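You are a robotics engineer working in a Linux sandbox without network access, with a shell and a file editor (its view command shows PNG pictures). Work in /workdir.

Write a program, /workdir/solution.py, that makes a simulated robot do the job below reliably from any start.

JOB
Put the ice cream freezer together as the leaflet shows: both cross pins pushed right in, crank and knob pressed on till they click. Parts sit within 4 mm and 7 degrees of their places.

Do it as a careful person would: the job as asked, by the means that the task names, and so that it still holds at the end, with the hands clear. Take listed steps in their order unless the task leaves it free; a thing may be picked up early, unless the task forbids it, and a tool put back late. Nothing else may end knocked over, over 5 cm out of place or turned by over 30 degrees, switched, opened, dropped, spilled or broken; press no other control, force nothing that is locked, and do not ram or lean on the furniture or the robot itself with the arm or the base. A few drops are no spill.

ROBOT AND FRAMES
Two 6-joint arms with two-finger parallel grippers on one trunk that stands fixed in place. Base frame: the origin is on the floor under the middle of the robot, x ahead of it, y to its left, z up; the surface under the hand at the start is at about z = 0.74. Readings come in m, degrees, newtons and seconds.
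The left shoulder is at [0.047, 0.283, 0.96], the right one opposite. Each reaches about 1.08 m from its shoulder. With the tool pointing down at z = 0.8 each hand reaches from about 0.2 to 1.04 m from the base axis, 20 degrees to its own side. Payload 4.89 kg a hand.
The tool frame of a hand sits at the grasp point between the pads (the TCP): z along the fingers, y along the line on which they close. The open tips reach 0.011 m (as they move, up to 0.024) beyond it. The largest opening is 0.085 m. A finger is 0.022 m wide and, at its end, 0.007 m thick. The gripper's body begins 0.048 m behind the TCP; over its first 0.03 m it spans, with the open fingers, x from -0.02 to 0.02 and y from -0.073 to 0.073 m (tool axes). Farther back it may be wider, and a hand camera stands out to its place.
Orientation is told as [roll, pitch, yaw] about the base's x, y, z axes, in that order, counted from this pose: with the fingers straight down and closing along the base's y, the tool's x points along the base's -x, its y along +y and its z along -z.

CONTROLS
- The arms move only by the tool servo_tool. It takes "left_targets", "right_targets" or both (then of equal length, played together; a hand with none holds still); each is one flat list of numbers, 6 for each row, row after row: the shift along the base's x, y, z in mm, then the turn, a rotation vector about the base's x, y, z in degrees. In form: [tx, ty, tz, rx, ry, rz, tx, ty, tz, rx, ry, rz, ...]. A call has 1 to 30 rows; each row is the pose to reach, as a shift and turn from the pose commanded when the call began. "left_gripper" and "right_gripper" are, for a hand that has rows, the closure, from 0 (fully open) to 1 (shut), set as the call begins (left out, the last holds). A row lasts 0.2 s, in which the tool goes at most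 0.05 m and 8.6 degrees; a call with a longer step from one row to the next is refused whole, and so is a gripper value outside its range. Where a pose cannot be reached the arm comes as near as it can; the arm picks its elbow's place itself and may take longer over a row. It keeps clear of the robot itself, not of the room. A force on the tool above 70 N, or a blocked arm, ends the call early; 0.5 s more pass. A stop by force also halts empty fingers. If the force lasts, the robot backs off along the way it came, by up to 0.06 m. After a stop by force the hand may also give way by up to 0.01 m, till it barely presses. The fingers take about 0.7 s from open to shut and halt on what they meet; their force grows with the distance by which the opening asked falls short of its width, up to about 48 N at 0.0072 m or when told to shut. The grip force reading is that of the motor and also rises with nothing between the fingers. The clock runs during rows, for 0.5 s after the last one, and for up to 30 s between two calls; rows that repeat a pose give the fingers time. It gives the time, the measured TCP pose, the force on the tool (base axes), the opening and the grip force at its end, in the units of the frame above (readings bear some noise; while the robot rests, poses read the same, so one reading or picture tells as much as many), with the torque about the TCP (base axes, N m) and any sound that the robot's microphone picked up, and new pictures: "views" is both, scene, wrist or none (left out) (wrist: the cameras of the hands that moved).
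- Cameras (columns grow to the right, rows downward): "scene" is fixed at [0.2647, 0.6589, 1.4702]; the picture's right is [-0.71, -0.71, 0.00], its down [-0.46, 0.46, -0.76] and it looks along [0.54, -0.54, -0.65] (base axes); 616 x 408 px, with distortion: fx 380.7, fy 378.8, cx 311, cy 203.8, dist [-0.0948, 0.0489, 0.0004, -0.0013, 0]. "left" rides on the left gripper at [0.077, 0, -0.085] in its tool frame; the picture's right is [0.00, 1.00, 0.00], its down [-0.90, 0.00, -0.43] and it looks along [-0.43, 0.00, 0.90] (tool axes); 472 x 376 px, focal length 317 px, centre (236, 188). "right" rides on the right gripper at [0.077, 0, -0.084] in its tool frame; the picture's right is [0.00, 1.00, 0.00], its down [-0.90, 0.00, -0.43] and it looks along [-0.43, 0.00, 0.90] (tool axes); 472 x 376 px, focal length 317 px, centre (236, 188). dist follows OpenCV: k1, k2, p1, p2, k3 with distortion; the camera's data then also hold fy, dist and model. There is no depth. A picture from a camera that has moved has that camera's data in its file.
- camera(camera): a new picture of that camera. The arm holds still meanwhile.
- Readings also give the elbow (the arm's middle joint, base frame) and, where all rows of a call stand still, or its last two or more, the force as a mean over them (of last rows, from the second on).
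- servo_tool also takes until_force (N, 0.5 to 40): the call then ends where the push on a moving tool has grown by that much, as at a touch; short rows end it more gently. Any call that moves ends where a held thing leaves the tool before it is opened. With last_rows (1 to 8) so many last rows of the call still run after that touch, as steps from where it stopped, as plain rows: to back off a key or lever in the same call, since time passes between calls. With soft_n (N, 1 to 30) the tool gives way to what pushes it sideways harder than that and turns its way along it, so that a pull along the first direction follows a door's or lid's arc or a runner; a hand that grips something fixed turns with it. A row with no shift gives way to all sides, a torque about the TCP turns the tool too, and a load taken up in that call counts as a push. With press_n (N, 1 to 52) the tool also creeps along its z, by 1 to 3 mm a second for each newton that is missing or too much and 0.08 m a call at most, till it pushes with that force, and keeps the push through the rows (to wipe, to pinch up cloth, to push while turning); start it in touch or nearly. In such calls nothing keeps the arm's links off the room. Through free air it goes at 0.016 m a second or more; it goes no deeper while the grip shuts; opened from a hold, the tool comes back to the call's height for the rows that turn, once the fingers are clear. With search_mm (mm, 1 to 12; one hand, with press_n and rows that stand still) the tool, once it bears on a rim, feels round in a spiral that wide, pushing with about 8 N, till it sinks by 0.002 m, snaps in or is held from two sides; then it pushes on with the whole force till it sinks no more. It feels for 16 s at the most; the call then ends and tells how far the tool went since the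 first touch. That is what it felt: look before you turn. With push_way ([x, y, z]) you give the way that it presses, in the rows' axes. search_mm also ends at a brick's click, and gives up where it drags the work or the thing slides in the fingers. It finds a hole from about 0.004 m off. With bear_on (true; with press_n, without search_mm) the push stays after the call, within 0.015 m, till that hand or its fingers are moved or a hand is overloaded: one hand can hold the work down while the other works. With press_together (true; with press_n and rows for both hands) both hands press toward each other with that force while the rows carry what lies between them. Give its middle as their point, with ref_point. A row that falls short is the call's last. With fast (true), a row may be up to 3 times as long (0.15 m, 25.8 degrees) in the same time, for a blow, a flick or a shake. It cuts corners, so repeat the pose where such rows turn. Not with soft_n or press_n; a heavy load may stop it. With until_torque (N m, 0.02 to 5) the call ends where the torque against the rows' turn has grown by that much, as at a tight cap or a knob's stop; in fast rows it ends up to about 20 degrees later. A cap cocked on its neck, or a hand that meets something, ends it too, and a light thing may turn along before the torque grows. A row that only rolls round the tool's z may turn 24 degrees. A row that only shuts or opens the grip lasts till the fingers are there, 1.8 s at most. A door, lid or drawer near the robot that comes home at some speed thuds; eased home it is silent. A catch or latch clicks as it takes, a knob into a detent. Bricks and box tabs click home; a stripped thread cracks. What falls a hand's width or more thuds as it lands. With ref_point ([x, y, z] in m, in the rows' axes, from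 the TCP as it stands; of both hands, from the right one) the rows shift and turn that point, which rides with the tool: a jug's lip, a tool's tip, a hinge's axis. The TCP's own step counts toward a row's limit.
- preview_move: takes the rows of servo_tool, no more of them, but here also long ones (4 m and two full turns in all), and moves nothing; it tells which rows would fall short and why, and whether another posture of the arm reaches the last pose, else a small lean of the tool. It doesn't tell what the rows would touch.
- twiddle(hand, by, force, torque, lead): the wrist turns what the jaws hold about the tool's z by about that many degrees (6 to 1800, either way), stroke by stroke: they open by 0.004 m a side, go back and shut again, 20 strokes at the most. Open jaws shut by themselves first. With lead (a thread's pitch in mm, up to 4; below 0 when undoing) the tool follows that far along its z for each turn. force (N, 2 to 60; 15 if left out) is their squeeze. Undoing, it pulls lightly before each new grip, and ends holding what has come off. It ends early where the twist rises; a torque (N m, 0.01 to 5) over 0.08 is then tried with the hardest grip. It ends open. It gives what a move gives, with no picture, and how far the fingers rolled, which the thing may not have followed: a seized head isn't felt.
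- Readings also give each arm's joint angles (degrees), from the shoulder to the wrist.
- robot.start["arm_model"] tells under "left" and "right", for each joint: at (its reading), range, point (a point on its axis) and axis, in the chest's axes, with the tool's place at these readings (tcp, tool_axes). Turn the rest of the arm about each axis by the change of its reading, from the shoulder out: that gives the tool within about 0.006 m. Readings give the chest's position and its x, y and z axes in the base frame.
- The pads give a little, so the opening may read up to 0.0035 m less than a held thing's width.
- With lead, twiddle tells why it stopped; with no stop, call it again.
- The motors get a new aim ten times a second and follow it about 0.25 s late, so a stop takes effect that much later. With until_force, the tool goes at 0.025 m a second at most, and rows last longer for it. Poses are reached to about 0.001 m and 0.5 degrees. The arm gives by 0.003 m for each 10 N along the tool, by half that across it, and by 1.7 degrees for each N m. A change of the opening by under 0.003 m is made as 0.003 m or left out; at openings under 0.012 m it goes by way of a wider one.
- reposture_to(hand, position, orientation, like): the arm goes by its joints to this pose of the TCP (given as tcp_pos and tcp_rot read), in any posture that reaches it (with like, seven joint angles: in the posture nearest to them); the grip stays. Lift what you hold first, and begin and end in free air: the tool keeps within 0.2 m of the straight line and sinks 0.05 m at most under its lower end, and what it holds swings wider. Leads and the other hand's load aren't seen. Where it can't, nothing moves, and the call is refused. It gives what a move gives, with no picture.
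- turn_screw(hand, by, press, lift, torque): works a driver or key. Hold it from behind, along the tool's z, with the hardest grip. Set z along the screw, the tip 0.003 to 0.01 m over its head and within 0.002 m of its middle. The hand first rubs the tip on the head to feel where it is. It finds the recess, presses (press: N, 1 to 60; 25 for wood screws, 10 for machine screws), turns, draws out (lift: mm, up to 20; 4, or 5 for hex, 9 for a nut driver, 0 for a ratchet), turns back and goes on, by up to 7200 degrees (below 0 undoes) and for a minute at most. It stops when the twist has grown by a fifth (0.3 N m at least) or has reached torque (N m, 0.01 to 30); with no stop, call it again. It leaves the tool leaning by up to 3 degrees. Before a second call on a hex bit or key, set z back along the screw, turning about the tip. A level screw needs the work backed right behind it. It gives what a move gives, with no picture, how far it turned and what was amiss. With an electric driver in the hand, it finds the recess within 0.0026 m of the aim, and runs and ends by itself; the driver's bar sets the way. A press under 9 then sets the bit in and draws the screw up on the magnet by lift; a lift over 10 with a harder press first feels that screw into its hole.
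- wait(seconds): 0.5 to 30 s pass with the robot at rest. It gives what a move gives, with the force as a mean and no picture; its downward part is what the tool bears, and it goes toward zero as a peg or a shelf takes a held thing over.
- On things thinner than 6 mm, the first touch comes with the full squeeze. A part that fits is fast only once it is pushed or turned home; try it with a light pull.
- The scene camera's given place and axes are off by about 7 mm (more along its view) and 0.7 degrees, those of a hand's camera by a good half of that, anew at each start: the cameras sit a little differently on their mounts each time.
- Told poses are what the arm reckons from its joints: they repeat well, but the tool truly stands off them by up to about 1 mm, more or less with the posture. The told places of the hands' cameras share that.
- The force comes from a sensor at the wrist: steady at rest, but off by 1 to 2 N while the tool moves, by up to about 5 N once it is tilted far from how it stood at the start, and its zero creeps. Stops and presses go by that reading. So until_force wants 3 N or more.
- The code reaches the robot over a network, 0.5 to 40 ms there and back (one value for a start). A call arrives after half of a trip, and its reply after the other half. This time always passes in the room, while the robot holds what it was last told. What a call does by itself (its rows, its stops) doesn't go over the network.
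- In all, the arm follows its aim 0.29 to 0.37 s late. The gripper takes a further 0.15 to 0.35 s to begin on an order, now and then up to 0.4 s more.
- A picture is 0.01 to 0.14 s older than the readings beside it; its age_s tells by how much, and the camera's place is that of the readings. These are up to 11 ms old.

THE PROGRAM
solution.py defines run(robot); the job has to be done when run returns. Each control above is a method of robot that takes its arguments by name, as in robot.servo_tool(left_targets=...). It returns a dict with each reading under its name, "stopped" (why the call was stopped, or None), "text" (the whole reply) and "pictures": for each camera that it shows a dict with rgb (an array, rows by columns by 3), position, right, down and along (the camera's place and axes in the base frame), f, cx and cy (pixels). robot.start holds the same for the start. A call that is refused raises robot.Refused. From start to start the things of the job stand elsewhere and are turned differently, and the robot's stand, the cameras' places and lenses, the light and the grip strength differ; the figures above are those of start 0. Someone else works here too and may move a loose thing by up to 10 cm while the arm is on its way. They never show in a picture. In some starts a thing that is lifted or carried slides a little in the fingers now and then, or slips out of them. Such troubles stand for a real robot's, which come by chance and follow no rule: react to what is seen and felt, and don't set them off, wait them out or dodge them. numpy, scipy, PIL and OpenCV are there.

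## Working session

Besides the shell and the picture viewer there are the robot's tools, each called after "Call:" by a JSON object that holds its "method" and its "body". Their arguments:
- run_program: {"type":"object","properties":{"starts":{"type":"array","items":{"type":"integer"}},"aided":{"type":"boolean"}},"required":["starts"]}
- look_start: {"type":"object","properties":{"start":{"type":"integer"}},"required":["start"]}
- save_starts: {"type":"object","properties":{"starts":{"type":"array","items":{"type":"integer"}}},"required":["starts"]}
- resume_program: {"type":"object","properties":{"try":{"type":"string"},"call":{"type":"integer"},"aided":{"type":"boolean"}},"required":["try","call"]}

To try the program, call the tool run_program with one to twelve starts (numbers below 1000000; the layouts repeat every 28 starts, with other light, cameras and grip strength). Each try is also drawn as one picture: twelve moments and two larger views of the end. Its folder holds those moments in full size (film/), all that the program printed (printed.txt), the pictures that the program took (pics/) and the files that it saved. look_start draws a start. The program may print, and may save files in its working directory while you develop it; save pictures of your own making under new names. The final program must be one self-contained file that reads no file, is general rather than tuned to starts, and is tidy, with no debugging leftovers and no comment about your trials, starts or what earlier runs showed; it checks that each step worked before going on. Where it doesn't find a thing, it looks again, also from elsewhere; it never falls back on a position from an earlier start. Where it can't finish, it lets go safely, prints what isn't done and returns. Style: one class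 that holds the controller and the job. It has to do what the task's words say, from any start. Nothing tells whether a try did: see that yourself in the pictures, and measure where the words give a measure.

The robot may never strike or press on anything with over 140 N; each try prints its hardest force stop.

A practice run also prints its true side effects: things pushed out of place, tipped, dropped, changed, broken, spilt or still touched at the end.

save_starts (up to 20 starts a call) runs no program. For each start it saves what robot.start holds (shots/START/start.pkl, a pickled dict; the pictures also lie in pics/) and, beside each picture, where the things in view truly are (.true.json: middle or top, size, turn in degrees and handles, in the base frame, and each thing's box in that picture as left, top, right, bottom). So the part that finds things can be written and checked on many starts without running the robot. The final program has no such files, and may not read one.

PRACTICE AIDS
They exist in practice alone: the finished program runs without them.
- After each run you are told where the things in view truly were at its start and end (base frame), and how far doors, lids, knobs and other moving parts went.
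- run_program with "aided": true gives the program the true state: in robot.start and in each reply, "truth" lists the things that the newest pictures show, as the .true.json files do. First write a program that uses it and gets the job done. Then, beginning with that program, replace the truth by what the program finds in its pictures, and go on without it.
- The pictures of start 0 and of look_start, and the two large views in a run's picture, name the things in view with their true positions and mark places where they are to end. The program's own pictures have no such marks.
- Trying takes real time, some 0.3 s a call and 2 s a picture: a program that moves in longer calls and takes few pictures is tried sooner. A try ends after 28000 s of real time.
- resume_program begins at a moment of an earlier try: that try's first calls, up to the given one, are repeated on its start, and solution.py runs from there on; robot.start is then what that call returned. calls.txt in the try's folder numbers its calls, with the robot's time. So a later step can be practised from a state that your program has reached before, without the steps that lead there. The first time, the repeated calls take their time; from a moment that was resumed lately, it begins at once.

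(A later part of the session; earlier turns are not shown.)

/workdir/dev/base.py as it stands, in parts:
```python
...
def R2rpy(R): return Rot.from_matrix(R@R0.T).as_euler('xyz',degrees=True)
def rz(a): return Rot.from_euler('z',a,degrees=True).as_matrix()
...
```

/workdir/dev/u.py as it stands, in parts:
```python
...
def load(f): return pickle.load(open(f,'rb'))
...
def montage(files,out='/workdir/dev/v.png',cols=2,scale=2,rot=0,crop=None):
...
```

View /workdir/dev/v.png

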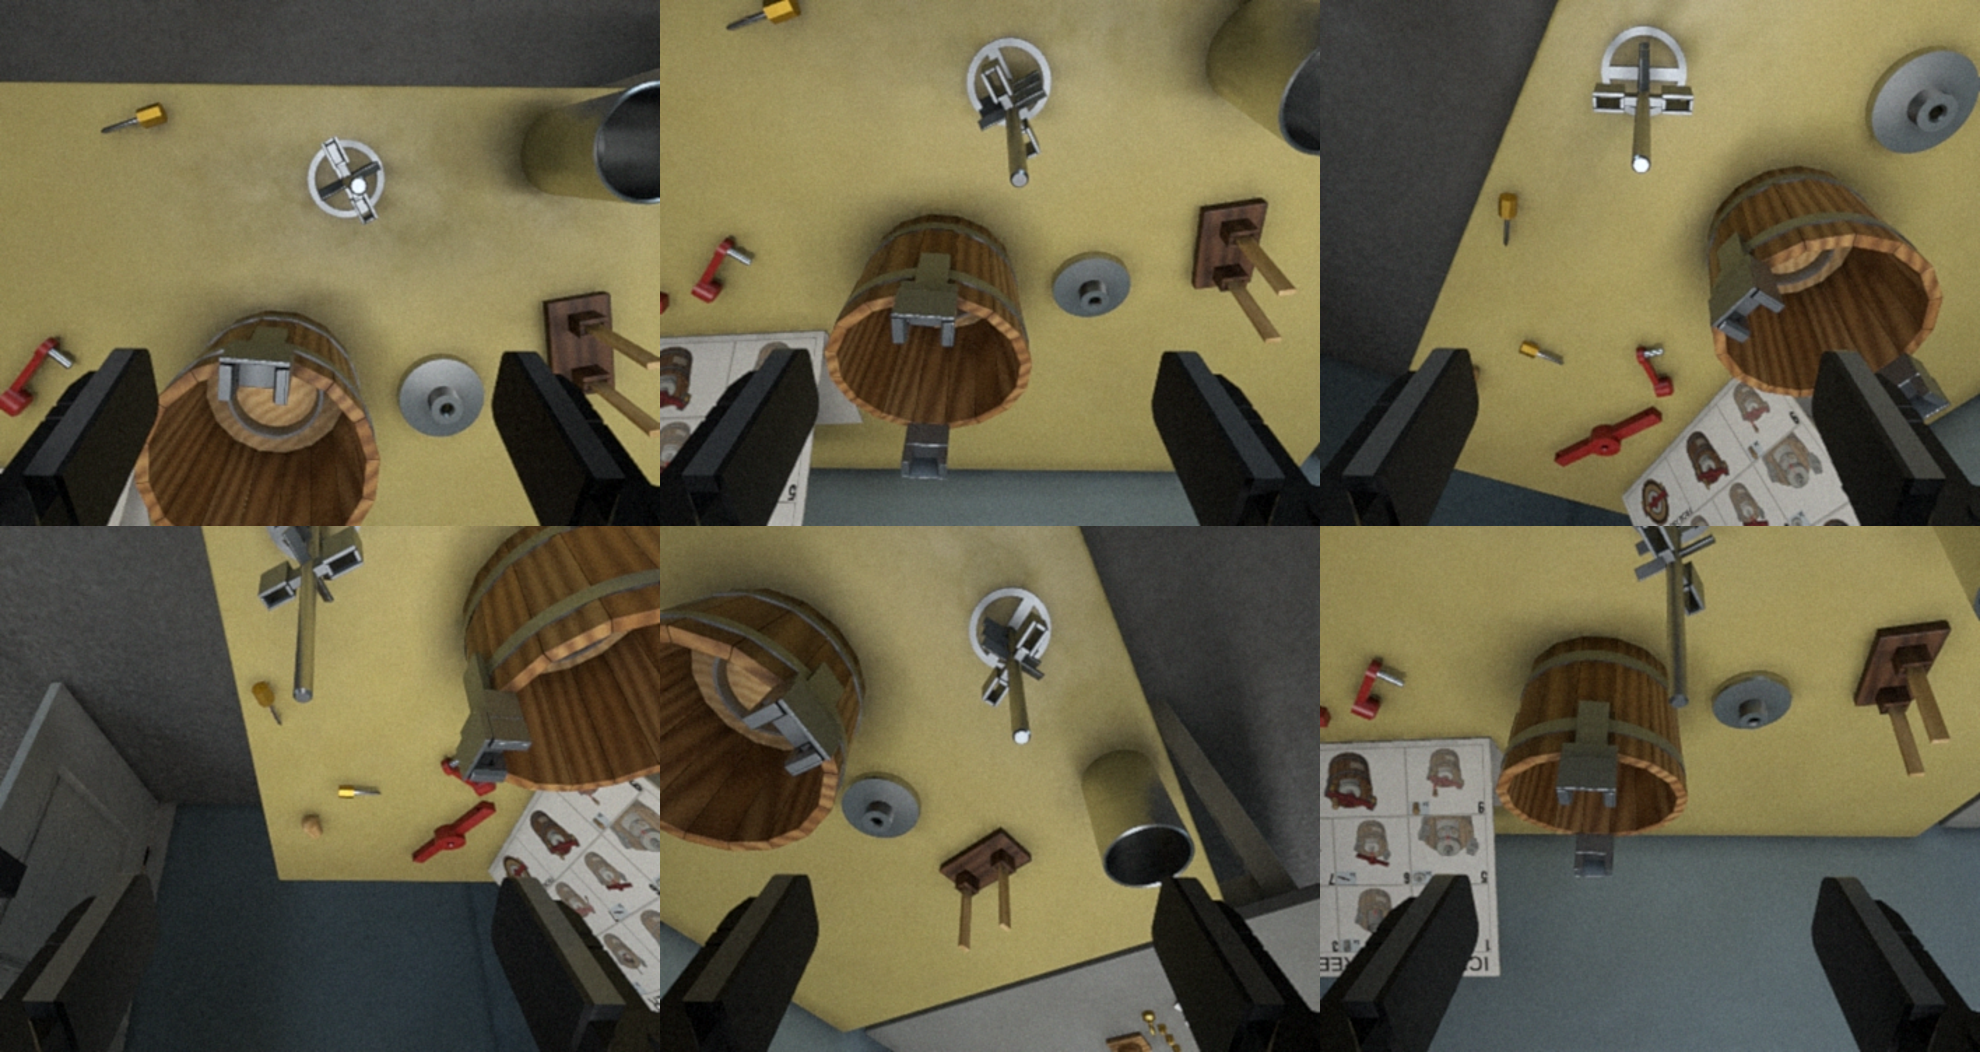

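View /workdir/dev/v2.png

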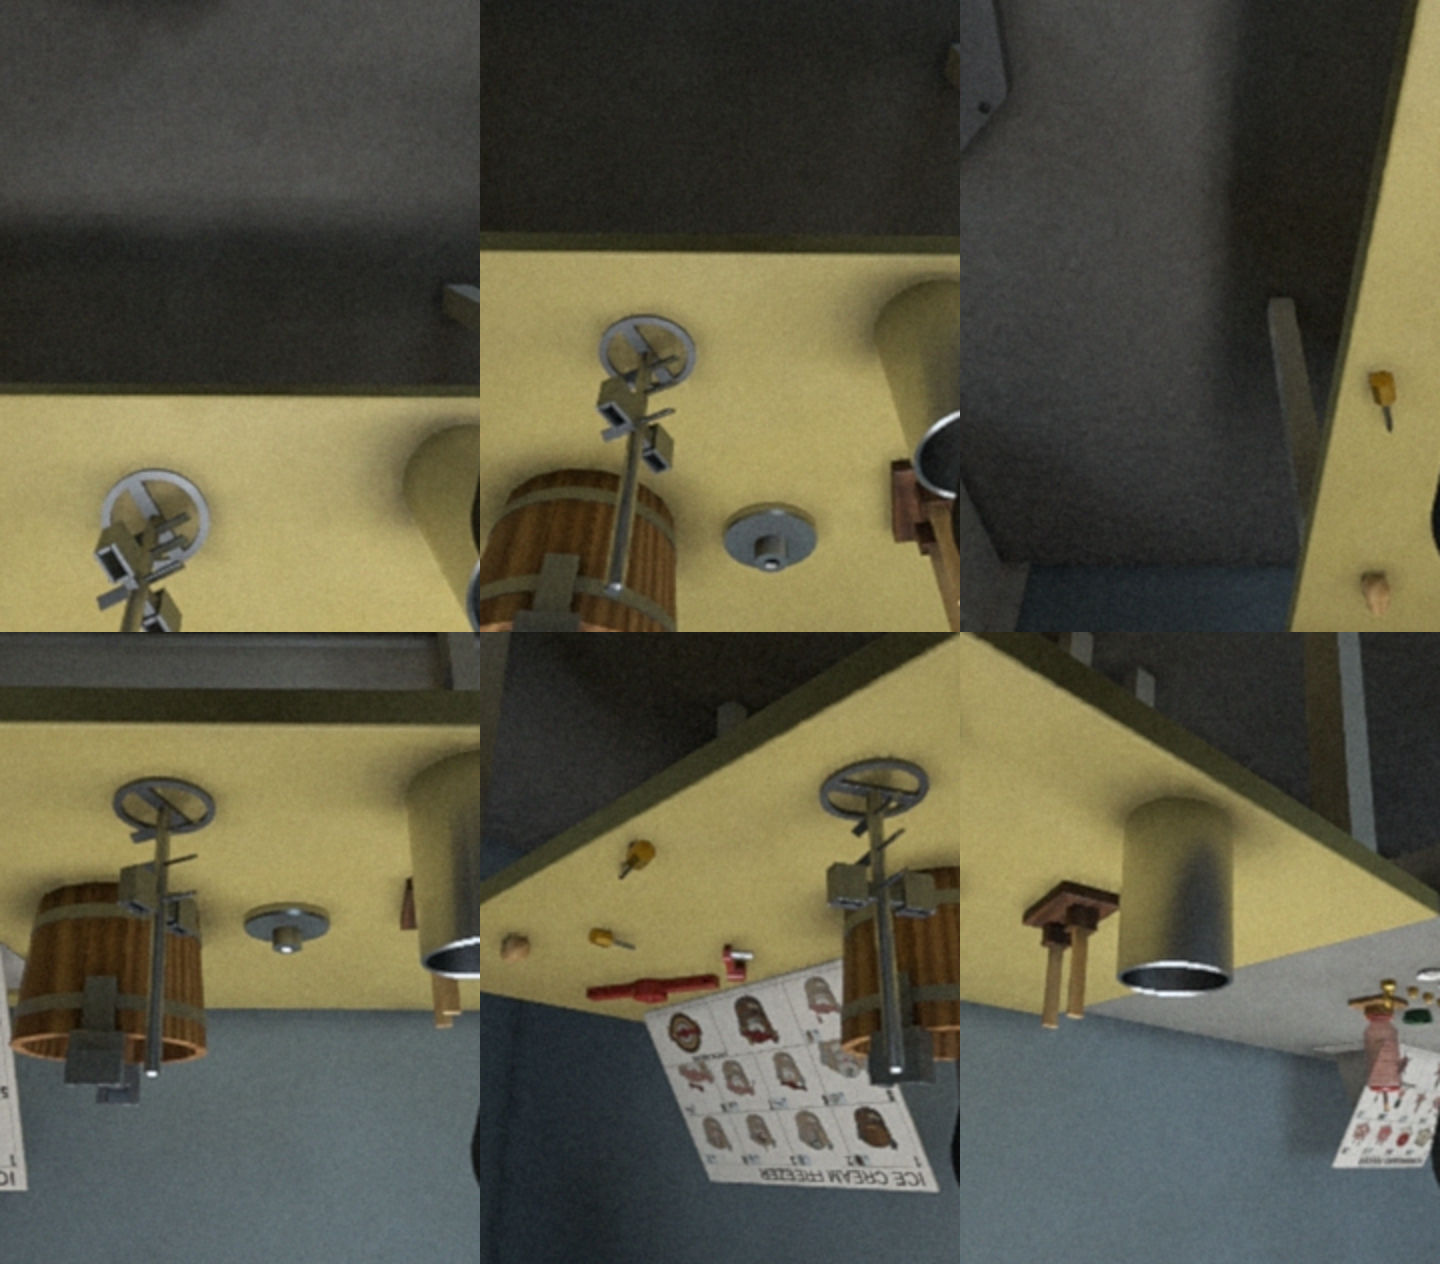

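```bash
cd /workdir/dev; head -12 ../runs/006_start3/calls.txt | cut -c1-400; python3 -c "
from u import *
D='../runs/006_start3/'
for a,e in [(0,0),(0,25),(-60,25),(-90,45),(60,25),(0,50)]:
    d=load(D+f'tub_{a}_{e}.pkl');p=d['pic'];print(a,e,d['pose'][0],R2rpy(d['pose'][1]),p['position'],p['along'])
    v=rz(a)@np.array([np.sin(np.radians(e)),0,-np.cos(np.radians(e))]);print('   wanted',np.array([0.931,0.033,0.88])-0.24*v,v)
for a,e in [(0,0),(0,25),(90,40),(-90,40),(0,50)]:
    d=load(D+f'pin_{a}_{e}.pkl');p=d['pic'];print(a,e,d['pose'][0],R2rpy(d['pose'][1]),p['position'],p['along'])
    v=rz(a)@np.array([np.sin(np.radians(e)),0,-np.cos(np.radians(e))]);print('   wanted',np.array([0.679,-0.091,0.75])-0.16*v,v)
"
```

```text
1 1.5 s servo_tool
2 3.7 s servo_tool
3 4.9 s servo_tool
4 4.9 s camera
5 6.6 s servo_tool
6 7.8 s servo_tool
7 7.8 s camera
8 10.2 s servo_tool
9 11.4 s servo_tool
10 11.4 s camera
11 13.2 s servo_tool
12 14.4 s servo_tool
0 0 [0.7726 0.0827 1.0635] [-0.3 13.8 -0.1] [0.7183 0.0838 1.1637] [ 0.2023 -0.0042 -0.9793]
   wanted [0.931 0.033 1.12 ] [ 0.  0. -1.]
0 25 [0.7141 0.0828 1.0651] [-3.00000000e-01 -1.11000000e+01 -2.48480834e-17] [0.6226 0.0837 1.1332] [ 0.595  -0.0046 -0.8037]
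   wanted [0.82957162 0.033      1.09751387] [ 0.42261826  0.         -0.90630779]
-60 25 [0.7272 0.1045 1.0652] [  0.1 -11.1 -60.2] [0.6818 0.1845 1.1333] [ 0.2967 -0.5156 -0.8038]
   wanted [0.88028581 0.12083956 1.09751387] [ 0.21130913 -0.36599815 -0.90630779]
-90 45 [0.7394 0.1513 1.0487] [ -0.1 -31.2 -89.9] [0.7395 0.2615 1.081 ] [-0.0014 -0.8358 -0.549 ]
   wanted [0.931      0.20270563 1.04970563] [ 1.57009246e-16 -7.07106781e-01 -7.07106781e-01]
60 25 [0.7267 0.0616 1.0653] [ -0.1 -11.4  59.8] [ 0.6804 -0.0173  1.1327] [ 0.3037  0.5179 -0.7997]
   wanted [ 0.88028581 -0.05483956  1.09751387] [ 0.21130913  0.36599815 -0.90630779]
0 50 [0.661  0.0832 1.0422] [  0.  -36.4  -0.1] [0.5493 0.0837 1.0647] [ 0.8813 -0.0026 -0.4726]
   wanted [0.74714933 0.033      1.03426903] [ 0.76604444  0.         -0.64278761]
0 0 [ 0.7113 -0.0908  0.8004] [ 0.1 25.4  0. ] [ 0.6778 -0.0917  0.9094] [ 0.0012  0.0023 -1.    ]
   wanted [ 0.679 -0.091  0.91 ] [ 0.  0. -1.]
0 25 [ 0.6876 -0.091   0.8088] [-6.21202086e-18  5.00000000e-01 -1.00000000e-01] [ 0.6111 -0.0917  0.8941] [ 4.217e-01 -4.000e-04 -9.067e-01]
   wanted [ 0.61138108 -0.091       0.89500925] [ 0.42261826  0.         -0.90630779]
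90 40 [ 0.6791 -0.0981  0.8091] [  0.2 -14.8  89.8] [ 0.6789 -0.1945  0.8713] [-1.000e-04  6.465e-01 -7.629e-01]
   wanted [ 0.679      -0.19384602  0.87256711] [ 1.42727521e-16  6.42787610e-01 -7.66044443e-01]
-90 40 [ 0.6791 -0.0838  0.8094] [  0.  -14.5 -90.1] [0.6786 0.0111 0.8721] [-0.0027 -0.6418 -0.7669]
   wanted [0.679      0.01184602 0.87256711] [ 1.42727521e-16 -6.42787610e-01 -7.66044443e-01]
0 50 [ 0.6617 -0.091   0.8067] [ -0.3 -24.5  -0.1] [ 0.5565 -0.091   0.8518] [ 0.7654 -0.0063 -0.6435]
   wanted [ 0.55643289 -0.091       0.85284602] [ 0.76604444  0.         -0.64278761]
```

```bash
cd /workdir/dev; python3 -c "
from u import *
D='../runs/006_start3/'
V=[(0,0),(0,25),(90,40),(-90,40),(0,50)]
montage([D+f'{n}_{a}_{e}.png' for n in ('pin','crank','knob') for a,e in V],'v.png',5,2,0,(136,98,336,278))
montage([D+f'frame_{a}_{e}.png' for a,e in V[1:]],'v2.png',2,1.6)
import pickle
m=pickle.load(open('../shots/0/start.pkl','rb'))['arm_model']
for h in m:
    P=np.array(m[h]['point']);A=np.array(m[h]['axis']);n=A[1]
    pl=lambda v:v-n*(v@n)
    print(h,np.linalg.norm(pl(P[3]-P[1])),np.linalg.norm(pl(P[4]-P[3])),np.linalg.norm(pl(P[5]-P[4])),(P[6]-P[0])@n,np.linalg.norm(pl(P[1]-P[0])),(P[6]-P[5])@A[5],(np.array(m[h]['tcp'])-P[5])@A[6])
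for s in range(28):
    m=pickle.load(open(f'../shots/{s}/start.pkl','rb'))['arm_model'];print(m['left']['point'][0],m['right']['point'][0],end=' ')
"
```

```text
left 0.4249945461518587 0.39200579029447913 6.091545292259129e-05 -0.13397226 5.073156557255571e-05 0.09998183999999996 -0.24203176999999998
right 0.4250221995461553 0.39198160633442625 1.8586537119335867e-05 0.13397201999999997 8.02943151962121e-06 -0.10003668999999997 0.24197273999999996
[0.06, 0.42, 0.0] [0.06, -0.42, 0.0] [0.06, 0.42, 0.0] [0.06, -0.42, 0.0] [0.06, 0.42, 0.0] [0.06, -0.42, 0.0] [0.06, 0.42, 0.0] [0.06, -0.42, 0.0] [0.06, 0.42, 0.0] [0.06, -0.42, 0.0] [0.06, 0.42, 0.0] [0.06, -0.42, 0.0] [0.06, 0.42, 0.0] [0.06, -0.42, 0.0] [0.06, 0.42, 0.0] [0.06, -0.42, 0.0] [0.06, 0.42, 0.0] [0.06, -0.42, 0.0] [0.06, 0.42, 0.0] [0.06, -0.42, 0.0] [0.06, 0.42, 0.0] [0.06, -0.42, 0.0] [0.06, 0.42, 0.0] [0.06, -0.42, 0.0] [0.06, 0.42, 0.0] [0.06, -0.42, 0.0] [0.06, 0.42, 0.0] [0.06, -0.42, 0.0] [0.06, 0.42, 0.0] [0.06, -0.42, 0.0] [0.06, 0.42, 0.0] [0.06, -0.42, 0.0] [0.06, 0.42, 0.0] [0.06, -0.42, 0.0] [0.06, 0.42, 0.0] [0.06, -0.42, 0.0] [0.06, 0.42, 0.0] [0.06, -0.42, 0.0] [0.06, 0.42, 0.0] [0.06, -0.42, 0.0] [0.06, 0.42, 0.0] [0.06, -0.42, 0.0] [0.06, 0.42, 0.0] [0.06, -0.42, 0.0] [0.06, 0.42, 0.0] [0.06, -0.42, 0.0] [0.06, 0.42, 0.0] [0.06, -0.42, 0.0] [0.06, 0.42, 0.0] [0.06, -0.42, 0.0] [0.06, 0.42, 0.0] [0.06, -0.42, 0.0] [0.06, 0.42, 0.0] [0.06, -0.42, 0.0] [0.06, 0.42, 0.0] [0.06, -0.42, 0.0] 
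```

View /workdir/dev/v.png

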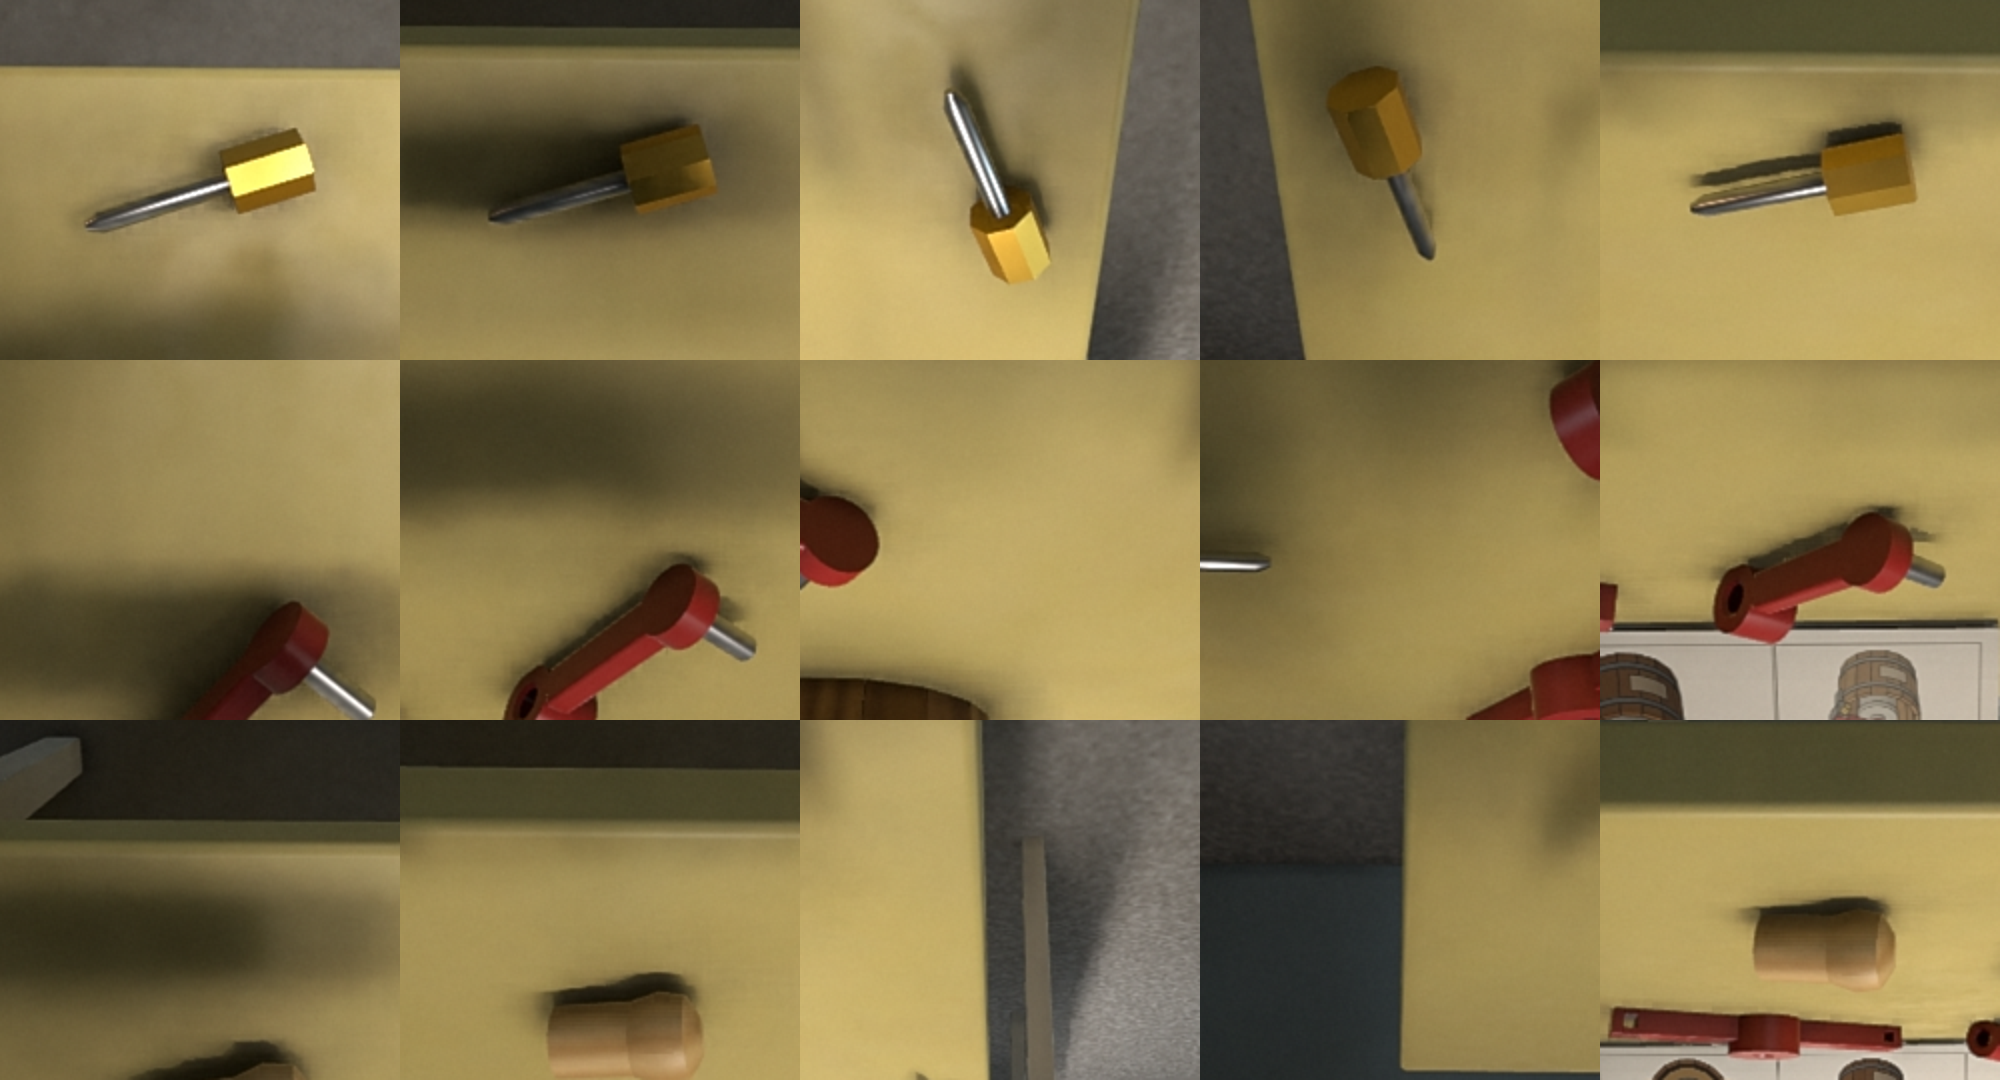

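View /workdir/dev/v2.png

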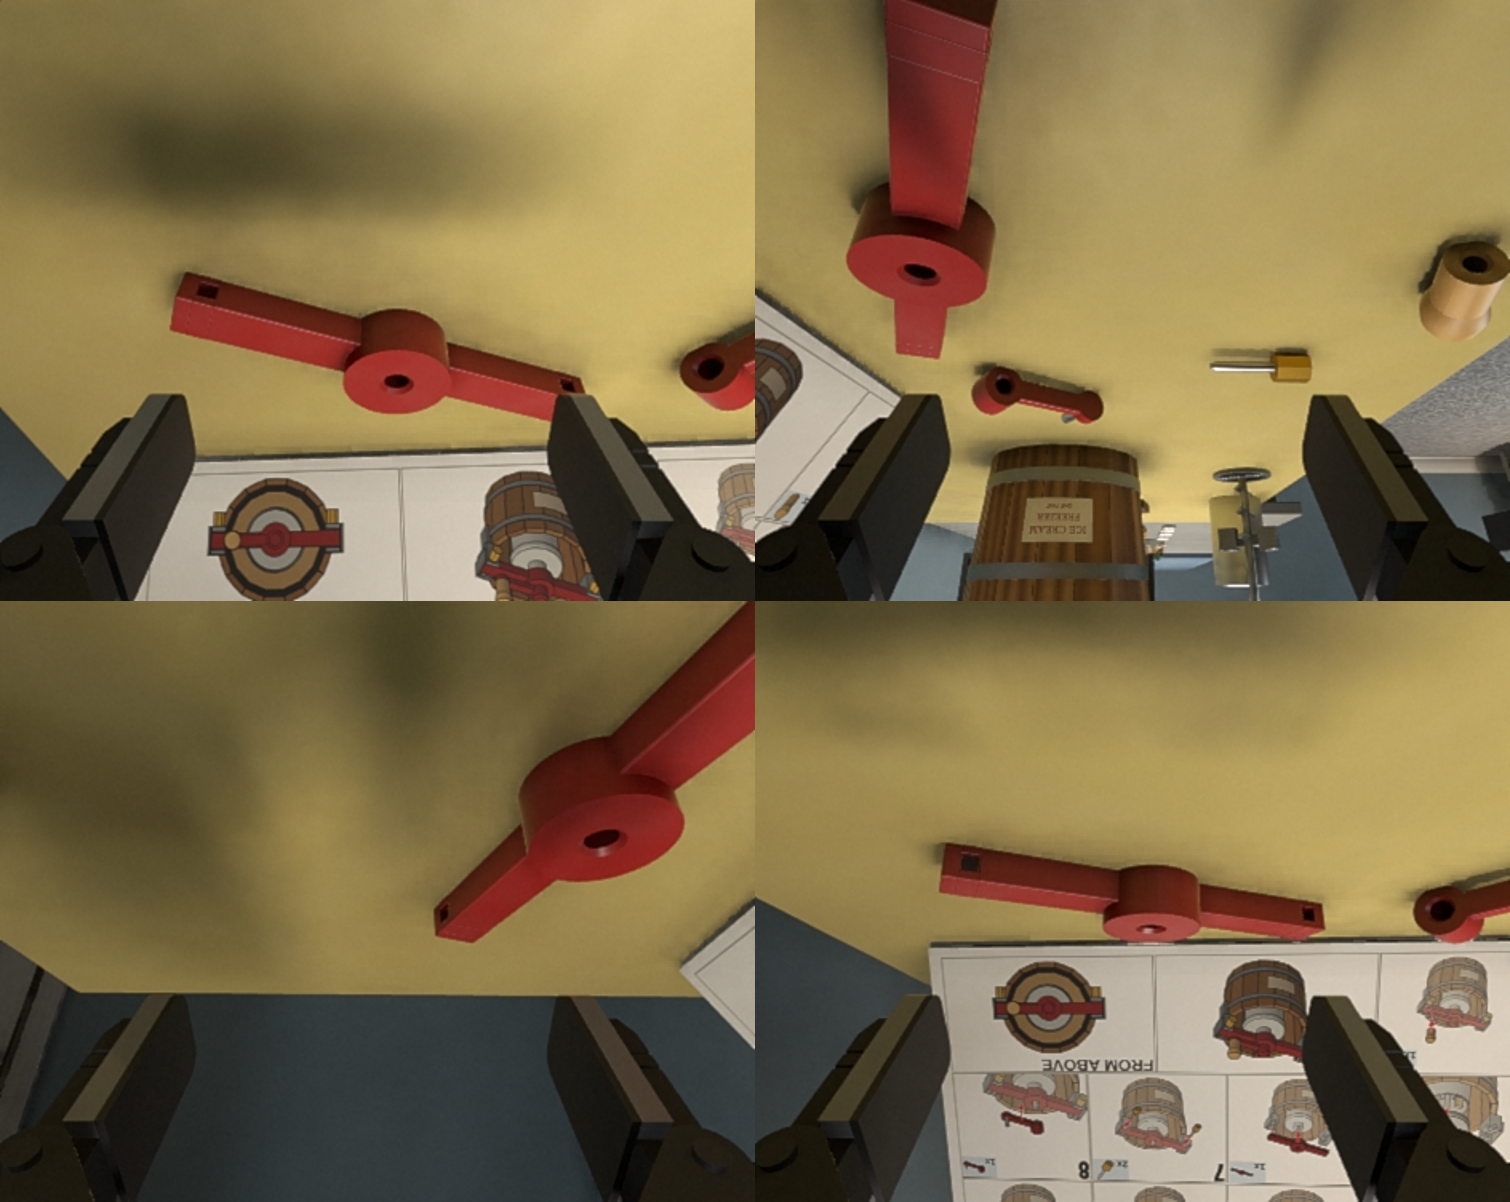

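```bash
cd /workdir; cat > dev/base.py <<'E'
import numpy as np, cv2, pickle, json, time
from scipy.spatial.transform import Rotation as Rot
from PIL import Image
np.set_printoptions(precision=4,suppress=True,linewidth=160)
R0=np.diag([-1.,1,-1]); UP=np.array([0,0,1.])
def rpy2R(r): return Rot.from_euler('xyz',r,degrees=True).as_matrix()@R0
def R2rpy(R): return Rot.from_matrix(R@R0.T).as_euler('xyz',degrees=True)
def rz(a): return Rot.from_euler('z',a,degrees=True).as_matrix()
def ry(a): return Rot.from_euler('y',a,degrees=True).as_matrix()
def rx(a): return Rot.from_euler('x',a,degrees=True).as_matrix()
def rv(v): return Rot.from_rotvec(v,degrees=True).as_matrix()
def vr(R): return Rot.from_matrix(R).as_rotvec(degrees=True)
def unit(v): v=np.asarray(v,float); return v/np.linalg.norm(v)
def tool(yaw,tilt=0): return rz(yaw)@ry(-tilt)@R0
CAMP=np.array([0.077,0,-0.085]); CAMR=np.array([[0,1,0],[-0.9026,0,-0.4304],[-0.4304,0,0.9026]]).T
SIDE={'left':1,'right':-1}
def wrist(h,p,z):
    s=SIDE[h]; W=p-0.242*z-np.array([0.06,0.42*s,0.96])
    phi=np.arctan2(W[1],W[0])+s*np.arcsin(min(1,0.134/np.hypot(*W[:2])))
    e=np.array([np.cos(phi),np.sin(phi),0]); n=np.array([-e[1],e[0],0])
    return W,phi,e,n,unit(np.cross(z,n))
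def ik(h,p,R):
    s=SIDE[h]; z=R[:,2]; W,phi,e,n,a=wrist(h,np.asarray(p,float),z)
    P=W-0.1*a; r,hh=P@e,P[2]; D=np.hypot(r,hh)
    q3=np.arccos(np.clip((D*D-0.425**2-0.392**2)/(2*0.425*0.392),-1,1))
    q2=np.arctan2(r,hh)-np.arctan2(0.392*np.sin(q3),0.425+0.392*np.cos(q3))
    q4=q2+q3-np.arctan2(-a[2],a@e); q5=np.arccos(-s*z@n); q6=s*np.arctan2(np.cross(a,R[:,0])@z,-a@R[:,0])
    return np.degrees([-s*phi,q2,q3,q4,q5,q6]),D
def ok(h,p,R):
    q,D=ik(h,p,R); return D<0.808 and abs(q[5])<170 and 20<q[4]<160
class B:
    def __init__(s,robot):
        s.r=robot; s.last=robot.start; s.n=0; s.t0=time.time()
        s.cmd={h:s.pose(h) for h in('left','right')}
    def pose(s,h): return np.array(s.last[h+'_tcp_pos']),rpy2R(s.last[h+'_tcp_rot'])
    def play(s,h,poses,grip=None,**kw):
        while poses:
            p0,Ra=s.cmd[h]; n=0
            while n<min(30,len(poses)) and np.linalg.norm(vr(poses[n][1]@Ra.T))<165: n+=1
            rows=[float(x) for p,R in poses[:n] for x in [*((p-p0)*1000),*vr(R@Ra.T)]]
            a={h+'_targets':rows}
            if grip is not None: a[h+'_gripper']=float(grip); grip=None
            s.last=s.r.servo_tool(**a,**kw); s.cmd[h]=poses[n-1]; poses=poses[n:]
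            p,R=s.pose(h)
            if s.last['stopped'] or np.linalg.norm(p-s.cmd[h][0])>0.012 or 'press_n' in kw or 'soft_n' in kw:
                if 'press_n' not in kw and 'until_force' not in kw: print('STOP/SHORT',s.last['stopped'],p,s.cmd[h][0],s.last['text'][:0])
                s.cmd[h]=(p,R); break
        return s.last
    def move(s,h,p,R=None,grip=None,step=0.045,hold=0,**kw):
        p0,Ra=s.cmd[h]; R=Ra if R is None else R; p=np.array(p,float)
        v=vr(R@Ra.T); n=max(1,int(np.ceil(max(np.linalg.norm(p-p0)/step,np.linalg.norm(v)/8))))
        return s.play(h,[(p0+(p-p0)*i/n,rv(v*i/n)@Ra) for i in list(range(1,n+1))+[n]*hold],grip,**kw)
    def swing(s,h,a,b):
        (p0,Ra),(p1,Rb)=a,b; q0=ik(h,p0,Ra)[0][5]; q1=ik(h,p1,Rb)[0][5]
        def at(t):
            p=p0+(p1-p0)*t; z=unit(Ra[:,2]*(1-t)+Rb[:,2]*t)
            while True:
                W,phi,e,n,ax=wrist(h,p,z); x=rv(-z*SIDE[h]*(q0+(q1-q0)*t))@-ax
                R=np.stack([x,np.cross(z,x),z],1)
                if ik(h,p,R)[1]<0.81: return p,R
                p=p-e*0.003
        n=1
        while True:
            P=[a]+[at(i/n) for i in range(1,n+1)]
            if all(np.linalg.norm(u[0]-w[0])<0.047 and np.linalg.norm(vr(u[1]@w[1].T))<8.2 for u,w in zip(P,P[1:])): return P[1:]
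            n+=1+n//8
    def go(s,h,p,R,z=1.0,grip=None,hold=1):
        p=np.array(p,float); p0,Ra=s.cmd[h]
        if not ok(h,p,R): print('UNREACHABLE',h,p,R2rpy(R),ik(h,p,R)); return None
        W=[(p0,Ra),(np.array([*p0[:2],max(z,p0[2])]),Ra),(np.array([*p[:2],max(z,p[2])]),R),(p,R)]
        P=[(p0,Ra)]
        for w in W[1:]:
            if np.linalg.norm(w[0]-P[-1][0])>1e-4 or np.linalg.norm(w[1]-P[-1][1])>1e-4: P+=s.swing(h,P[-1],w)
        return s.play(h,P[1:]+[(p,R)]*hold,grip)
    def campose(s,c,look,right):
        a=np.array(look,float)-c; a/=np.linalg.norm(a); r=np.array(right,float); r-=a*(r@a); r/=np.linalg.norm(r)
        Rc=np.stack([r,np.cross(a,r),a],1); R=Rc@CAMR.T
        return np.array(c)-R@CAMP,R
    def shot(s,h,name):
        r=s.r.camera(camera=h); p=r['pictures'][h]
        pickle.dump(dict(pic=p,truth=r.get('truth'),pose=s.pose(h) if h!='scene' else None,hand=h),open(f'{name}.pkl','wb'))
        Image.fromarray(np.asarray(p['rgb'])).save(f'{name}.png'); return r
    def things(s):
        T={}
        for t in s.last['truth']:
            n=t['name'].split()[-1]
            T[n+('2' if n in T else '')]=t
        return T
    def survey(s,h,name,look,d,views,z=1.0):
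        for az,el in views:
            v=rz(az)@np.array([np.sin(np.radians(el)),0,-np.cos(np.radians(el))])
            p,R=s.campose(np.array(look)-v*d,look,rz(az)@np.array([0,1,0]))
            if s.go(h,p,R,z,hold=2): s.shot(h,f'{name}_{az}_{el}')
E
cat > dev/e1.py <<'E'
def run(robot):
    b=B(robot); T=b.things()
    for h in SIDE: print(ik(h,*b.pose(h)),robot.start[h+'_joint angles'])
    pickle.dump(T,open('T.pkl','wb'))
    c=lambda n,z:[*T[n]['centre'][:2],z]
    b.go('right',[0.5,-0.5,1.1],R0)
    b.survey('left','tub',c('tub',0.88),0.25,[(0,10),(0,25),(-60,25),(-90,45),(60,25),(0,50),(160,10),(-150,5)])
    print(ik('left',*b.pose('left')),b.last['left_joint angles'])
    b.survey('left','dasher',c('dasher',0.85),0.21,[(0,5),(0,25),(-90,25),(-150,5)])
    b.survey('left','dasherlow',c('dasher',0.83),0.2,[(30,70),(-60,60),(-15,60)])
    b.survey('left','can',c('can',0.84),0.18,[(0,0),(0,25),(0,55)])
    b.survey('left','paddle',[0.885,0.325,0.81],0.18,[(0,10),(0,25),(-90,25),(-90,55),(10,70)])
    b.survey('left','lid',c('lid',0.76),0.2,[(0,30),(-45,35),(-60,65)])
    b.go('left',[0.5,0.5,1.1],R0)
    tc=np.array(c('tub',0.9)); 
    b.survey('right','lug',tc+rz(-4)@[-0.09,0,0],0.15,[(86,70),(86,45),(86,20),(30,60),(0,20)])
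    b.survey('right','tubr',c('tub',0.84),0.3,[(86,70)])
    for n in ('crank','knob','frame'):
        b.survey('right',n,c(n,0.75),0.15 if n!='frame' else 0.2,[(0,20),(50,60),(60,25),(-60,35),(0,50),(-150,0)],0.95)
    print(time.time()-b.t0)
E
cat dev/base.py dev/e1.py > solution.py
```

```text
(no output)
```

Call:
{"method": "run_program", "body": {"starts": [3], "aided": true}}

```text
start 3: the program ran to its end; ended at 175 s after 81 calls; force stops 0; side effects: none; picture: runs/007_start3/film.png
truly, at the start (base frame, m): ice cream freezer tub middle [0.931, 0.033, 0.828], turned -4.0 degrees; cream can middle [0.701, 0.295, 0.798], turned 78.0 degrees; freezer dasher middle [0.727, 0.098, 0.831], turned 29.0 degrees; beech paddle middle [0.857, 0.324, 0.804], turned -79.0 degrees; beech paddle middle [0.912, 0.334, 0.804], turned -79.0 degrees; can lid middle [0.941, 0.197, 0.756], turned -74.0 degrees; crank frame middle [0.937, -0.379, 0.752], turned 69.0 degrees; cross pin middle [0.679, -0.091, 0.748], turned -163.0 degrees; cross pin middle [0.785, -0.255, 0.748], turned -93.0 degrees; freezer crank middle [0.925, -0.201, 0.752], turned 140.0 degrees; crank knob middle [0.718, -0.346, 0.753], turned -76.0 degrees
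truly, at the end (base frame, m): ice cream freezer tub middle [0.931, 0.033, 0.828], turned -4.0 degrees; cream can middle [0.701, 0.295, 0.798], turned 78.0 degrees; freezer dasher middle [0.727, 0.098, 0.831], turned 29.0 degrees; beech paddle middle [0.857, 0.324, 0.804], turned -79.0 degrees; beech paddle middle [0.912, 0.334, 0.804], turned -79.0 degrees; can lid middle [0.941, 0.197, 0.756], turned -74.0 degrees; crank frame middle [0.937, -0.379, 0.752], turned 69.0 degrees; cross pin middle [0.679, -0.091, 0.748], turned -163.0 degrees; cross pin middle [0.785, -0.255, 0.748], turned -93.0 degrees; freezer crank middle [0.925, -0.201, 0.752], turned 140.0 degrees; crank knob middle [0.718, -0.346, 0.753], turned -76.0 degrees; leaflet middle [1.128, -0.317, 0.873], turned -86.0 degrees
(array([16.0585,  6.581 , 84.9977, 91.5787, 90.    , 16.0585]), np.float64(0.6027791434372515)) [16.0, 6.5, 0.0, 85.0, 91.6, 90.0, 16.0]
(array([-10.3173,   7.3294,  87.976 ,  95.6009,  89.9478, -10.0172]), np.float64(0.5882660268928498)) [-10.3, 7.3, 0.0, 88.0, 95.7, 89.9, -10.0]
UNREACHABLE left [0.9391 0.033  1.0237] [ 0.     15.4939  0.    ] (array([14.7484, 70.5584,  0.    , 55.5516, 86.1007, 14.2342]), np.float64(0.9698647484066903))
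UNREACHABLE left [0.9016 0.033  1.0209] [0.     0.4939 0.    ] (array([16.3404, 69.641 ,  0.    , 69.1671, 89.8611, 16.3393]), np.float64(0.873034599480697))
UNREACHABLE left [0.9163 0.0585 1.0209] [ -0.       0.4939 -60.    ] (array([ 14.6938,  69.7224,   0.    ,  69.375 ,  90.3511, -45.3042]), np.float64(0.8757495973745548))
UNREACHABLE left [0.931  0.1088 1.0024] [  0.     -19.5061 -90.    ] (array([  6.2621,  71.3736,   0.    ,  73.5863,  70.6156, -83.3597]), np.float64(0.8347287755867093))
UNREACHABLE left [0.9163 0.0075 1.0209] [ 0.      0.4939 60.    ] (array([17.4898, 70.1841,  0.    , 70.0771, 89.5179, 77.489 ]), np.float64(0.8940676827571982))
UNREACHABLE left [0.9234 0.0358 1.0237] [  0.      15.4939 160.    ] (array([ 15.5299,  70.7488,   0.    ,  86.1978,  88.807 , 175.6919]), np.float64(0.8197642023286522))
UNREACHABLE left [0.9132 0.0227 1.0225] [   0.       20.4939 -150.    ] (array([  20.8053,   71.3322,    0.    ,   84.622 ,  105.7431, -131.0413]), np.float64(0.8315445950575313))
(array([ 19.6974,  44.9766,  57.5027, 125.6654,  98.1462,  17.867 ]), np.float64(0.7164523803255298)) [19.7, 45.0, 0.0, 57.5, 125.6, 98.1, 17.8]
UNREACHABLE left [0.9052 0.325  0.8848] [ 0.     15.4939  0.    ] (array([-2.4621, 77.1347,  0.    , 61.6544, 90.6575, -2.3727]), np.float64(0.8294094363127054))
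UNREACHABLE right [0.8424 0.0564 0.949 ] [-0.      5.4939 86.    ] (array([ 24.216 ,  74.0483,   0.    ,  71.4446,  94.8392, -61.6732]), np.float64(0.8528943032444848))
UNREACHABLE right [0.8584 0.0393 0.949 ] [0.     5.4939 0.    ] (array([21.021 , 73.9868,  0.    , 68.8565, 88.032 , 20.9322]), np.float64(0.8656500350049622))
UNREACHABLE right [ 0.9422 -0.201   0.799 ] [0.     5.4939 0.    ] (array([ 5.327 , 83.7956,  0.    , 78.3253, 89.4907,  5.3025]), np.float64(0.8270928305399905))
210.4082019329071
```

```bash
cd /workdir/dev; python3 -c "
from u import *
D='../runs/007_start3/'
montage([D+f'dasher_{a}_{e}.png' for a,e in [(0,5),(-90,25),(-150,5)]]+[D+f'dasherlow_{a}_{e}.png' for a,e in [(30,70),(-60,60),(-15,60)]],'v.png',3,2.2,180,(106,20,366,356))
montage([D+f'{n}.png' for n in ['lug_86_70','lug_86_45','lug_30_60','tubr_86_70','tub_0_50','can_0_0']],'v2.png',3,1.4,180)
"
```

```text
(no output)
```

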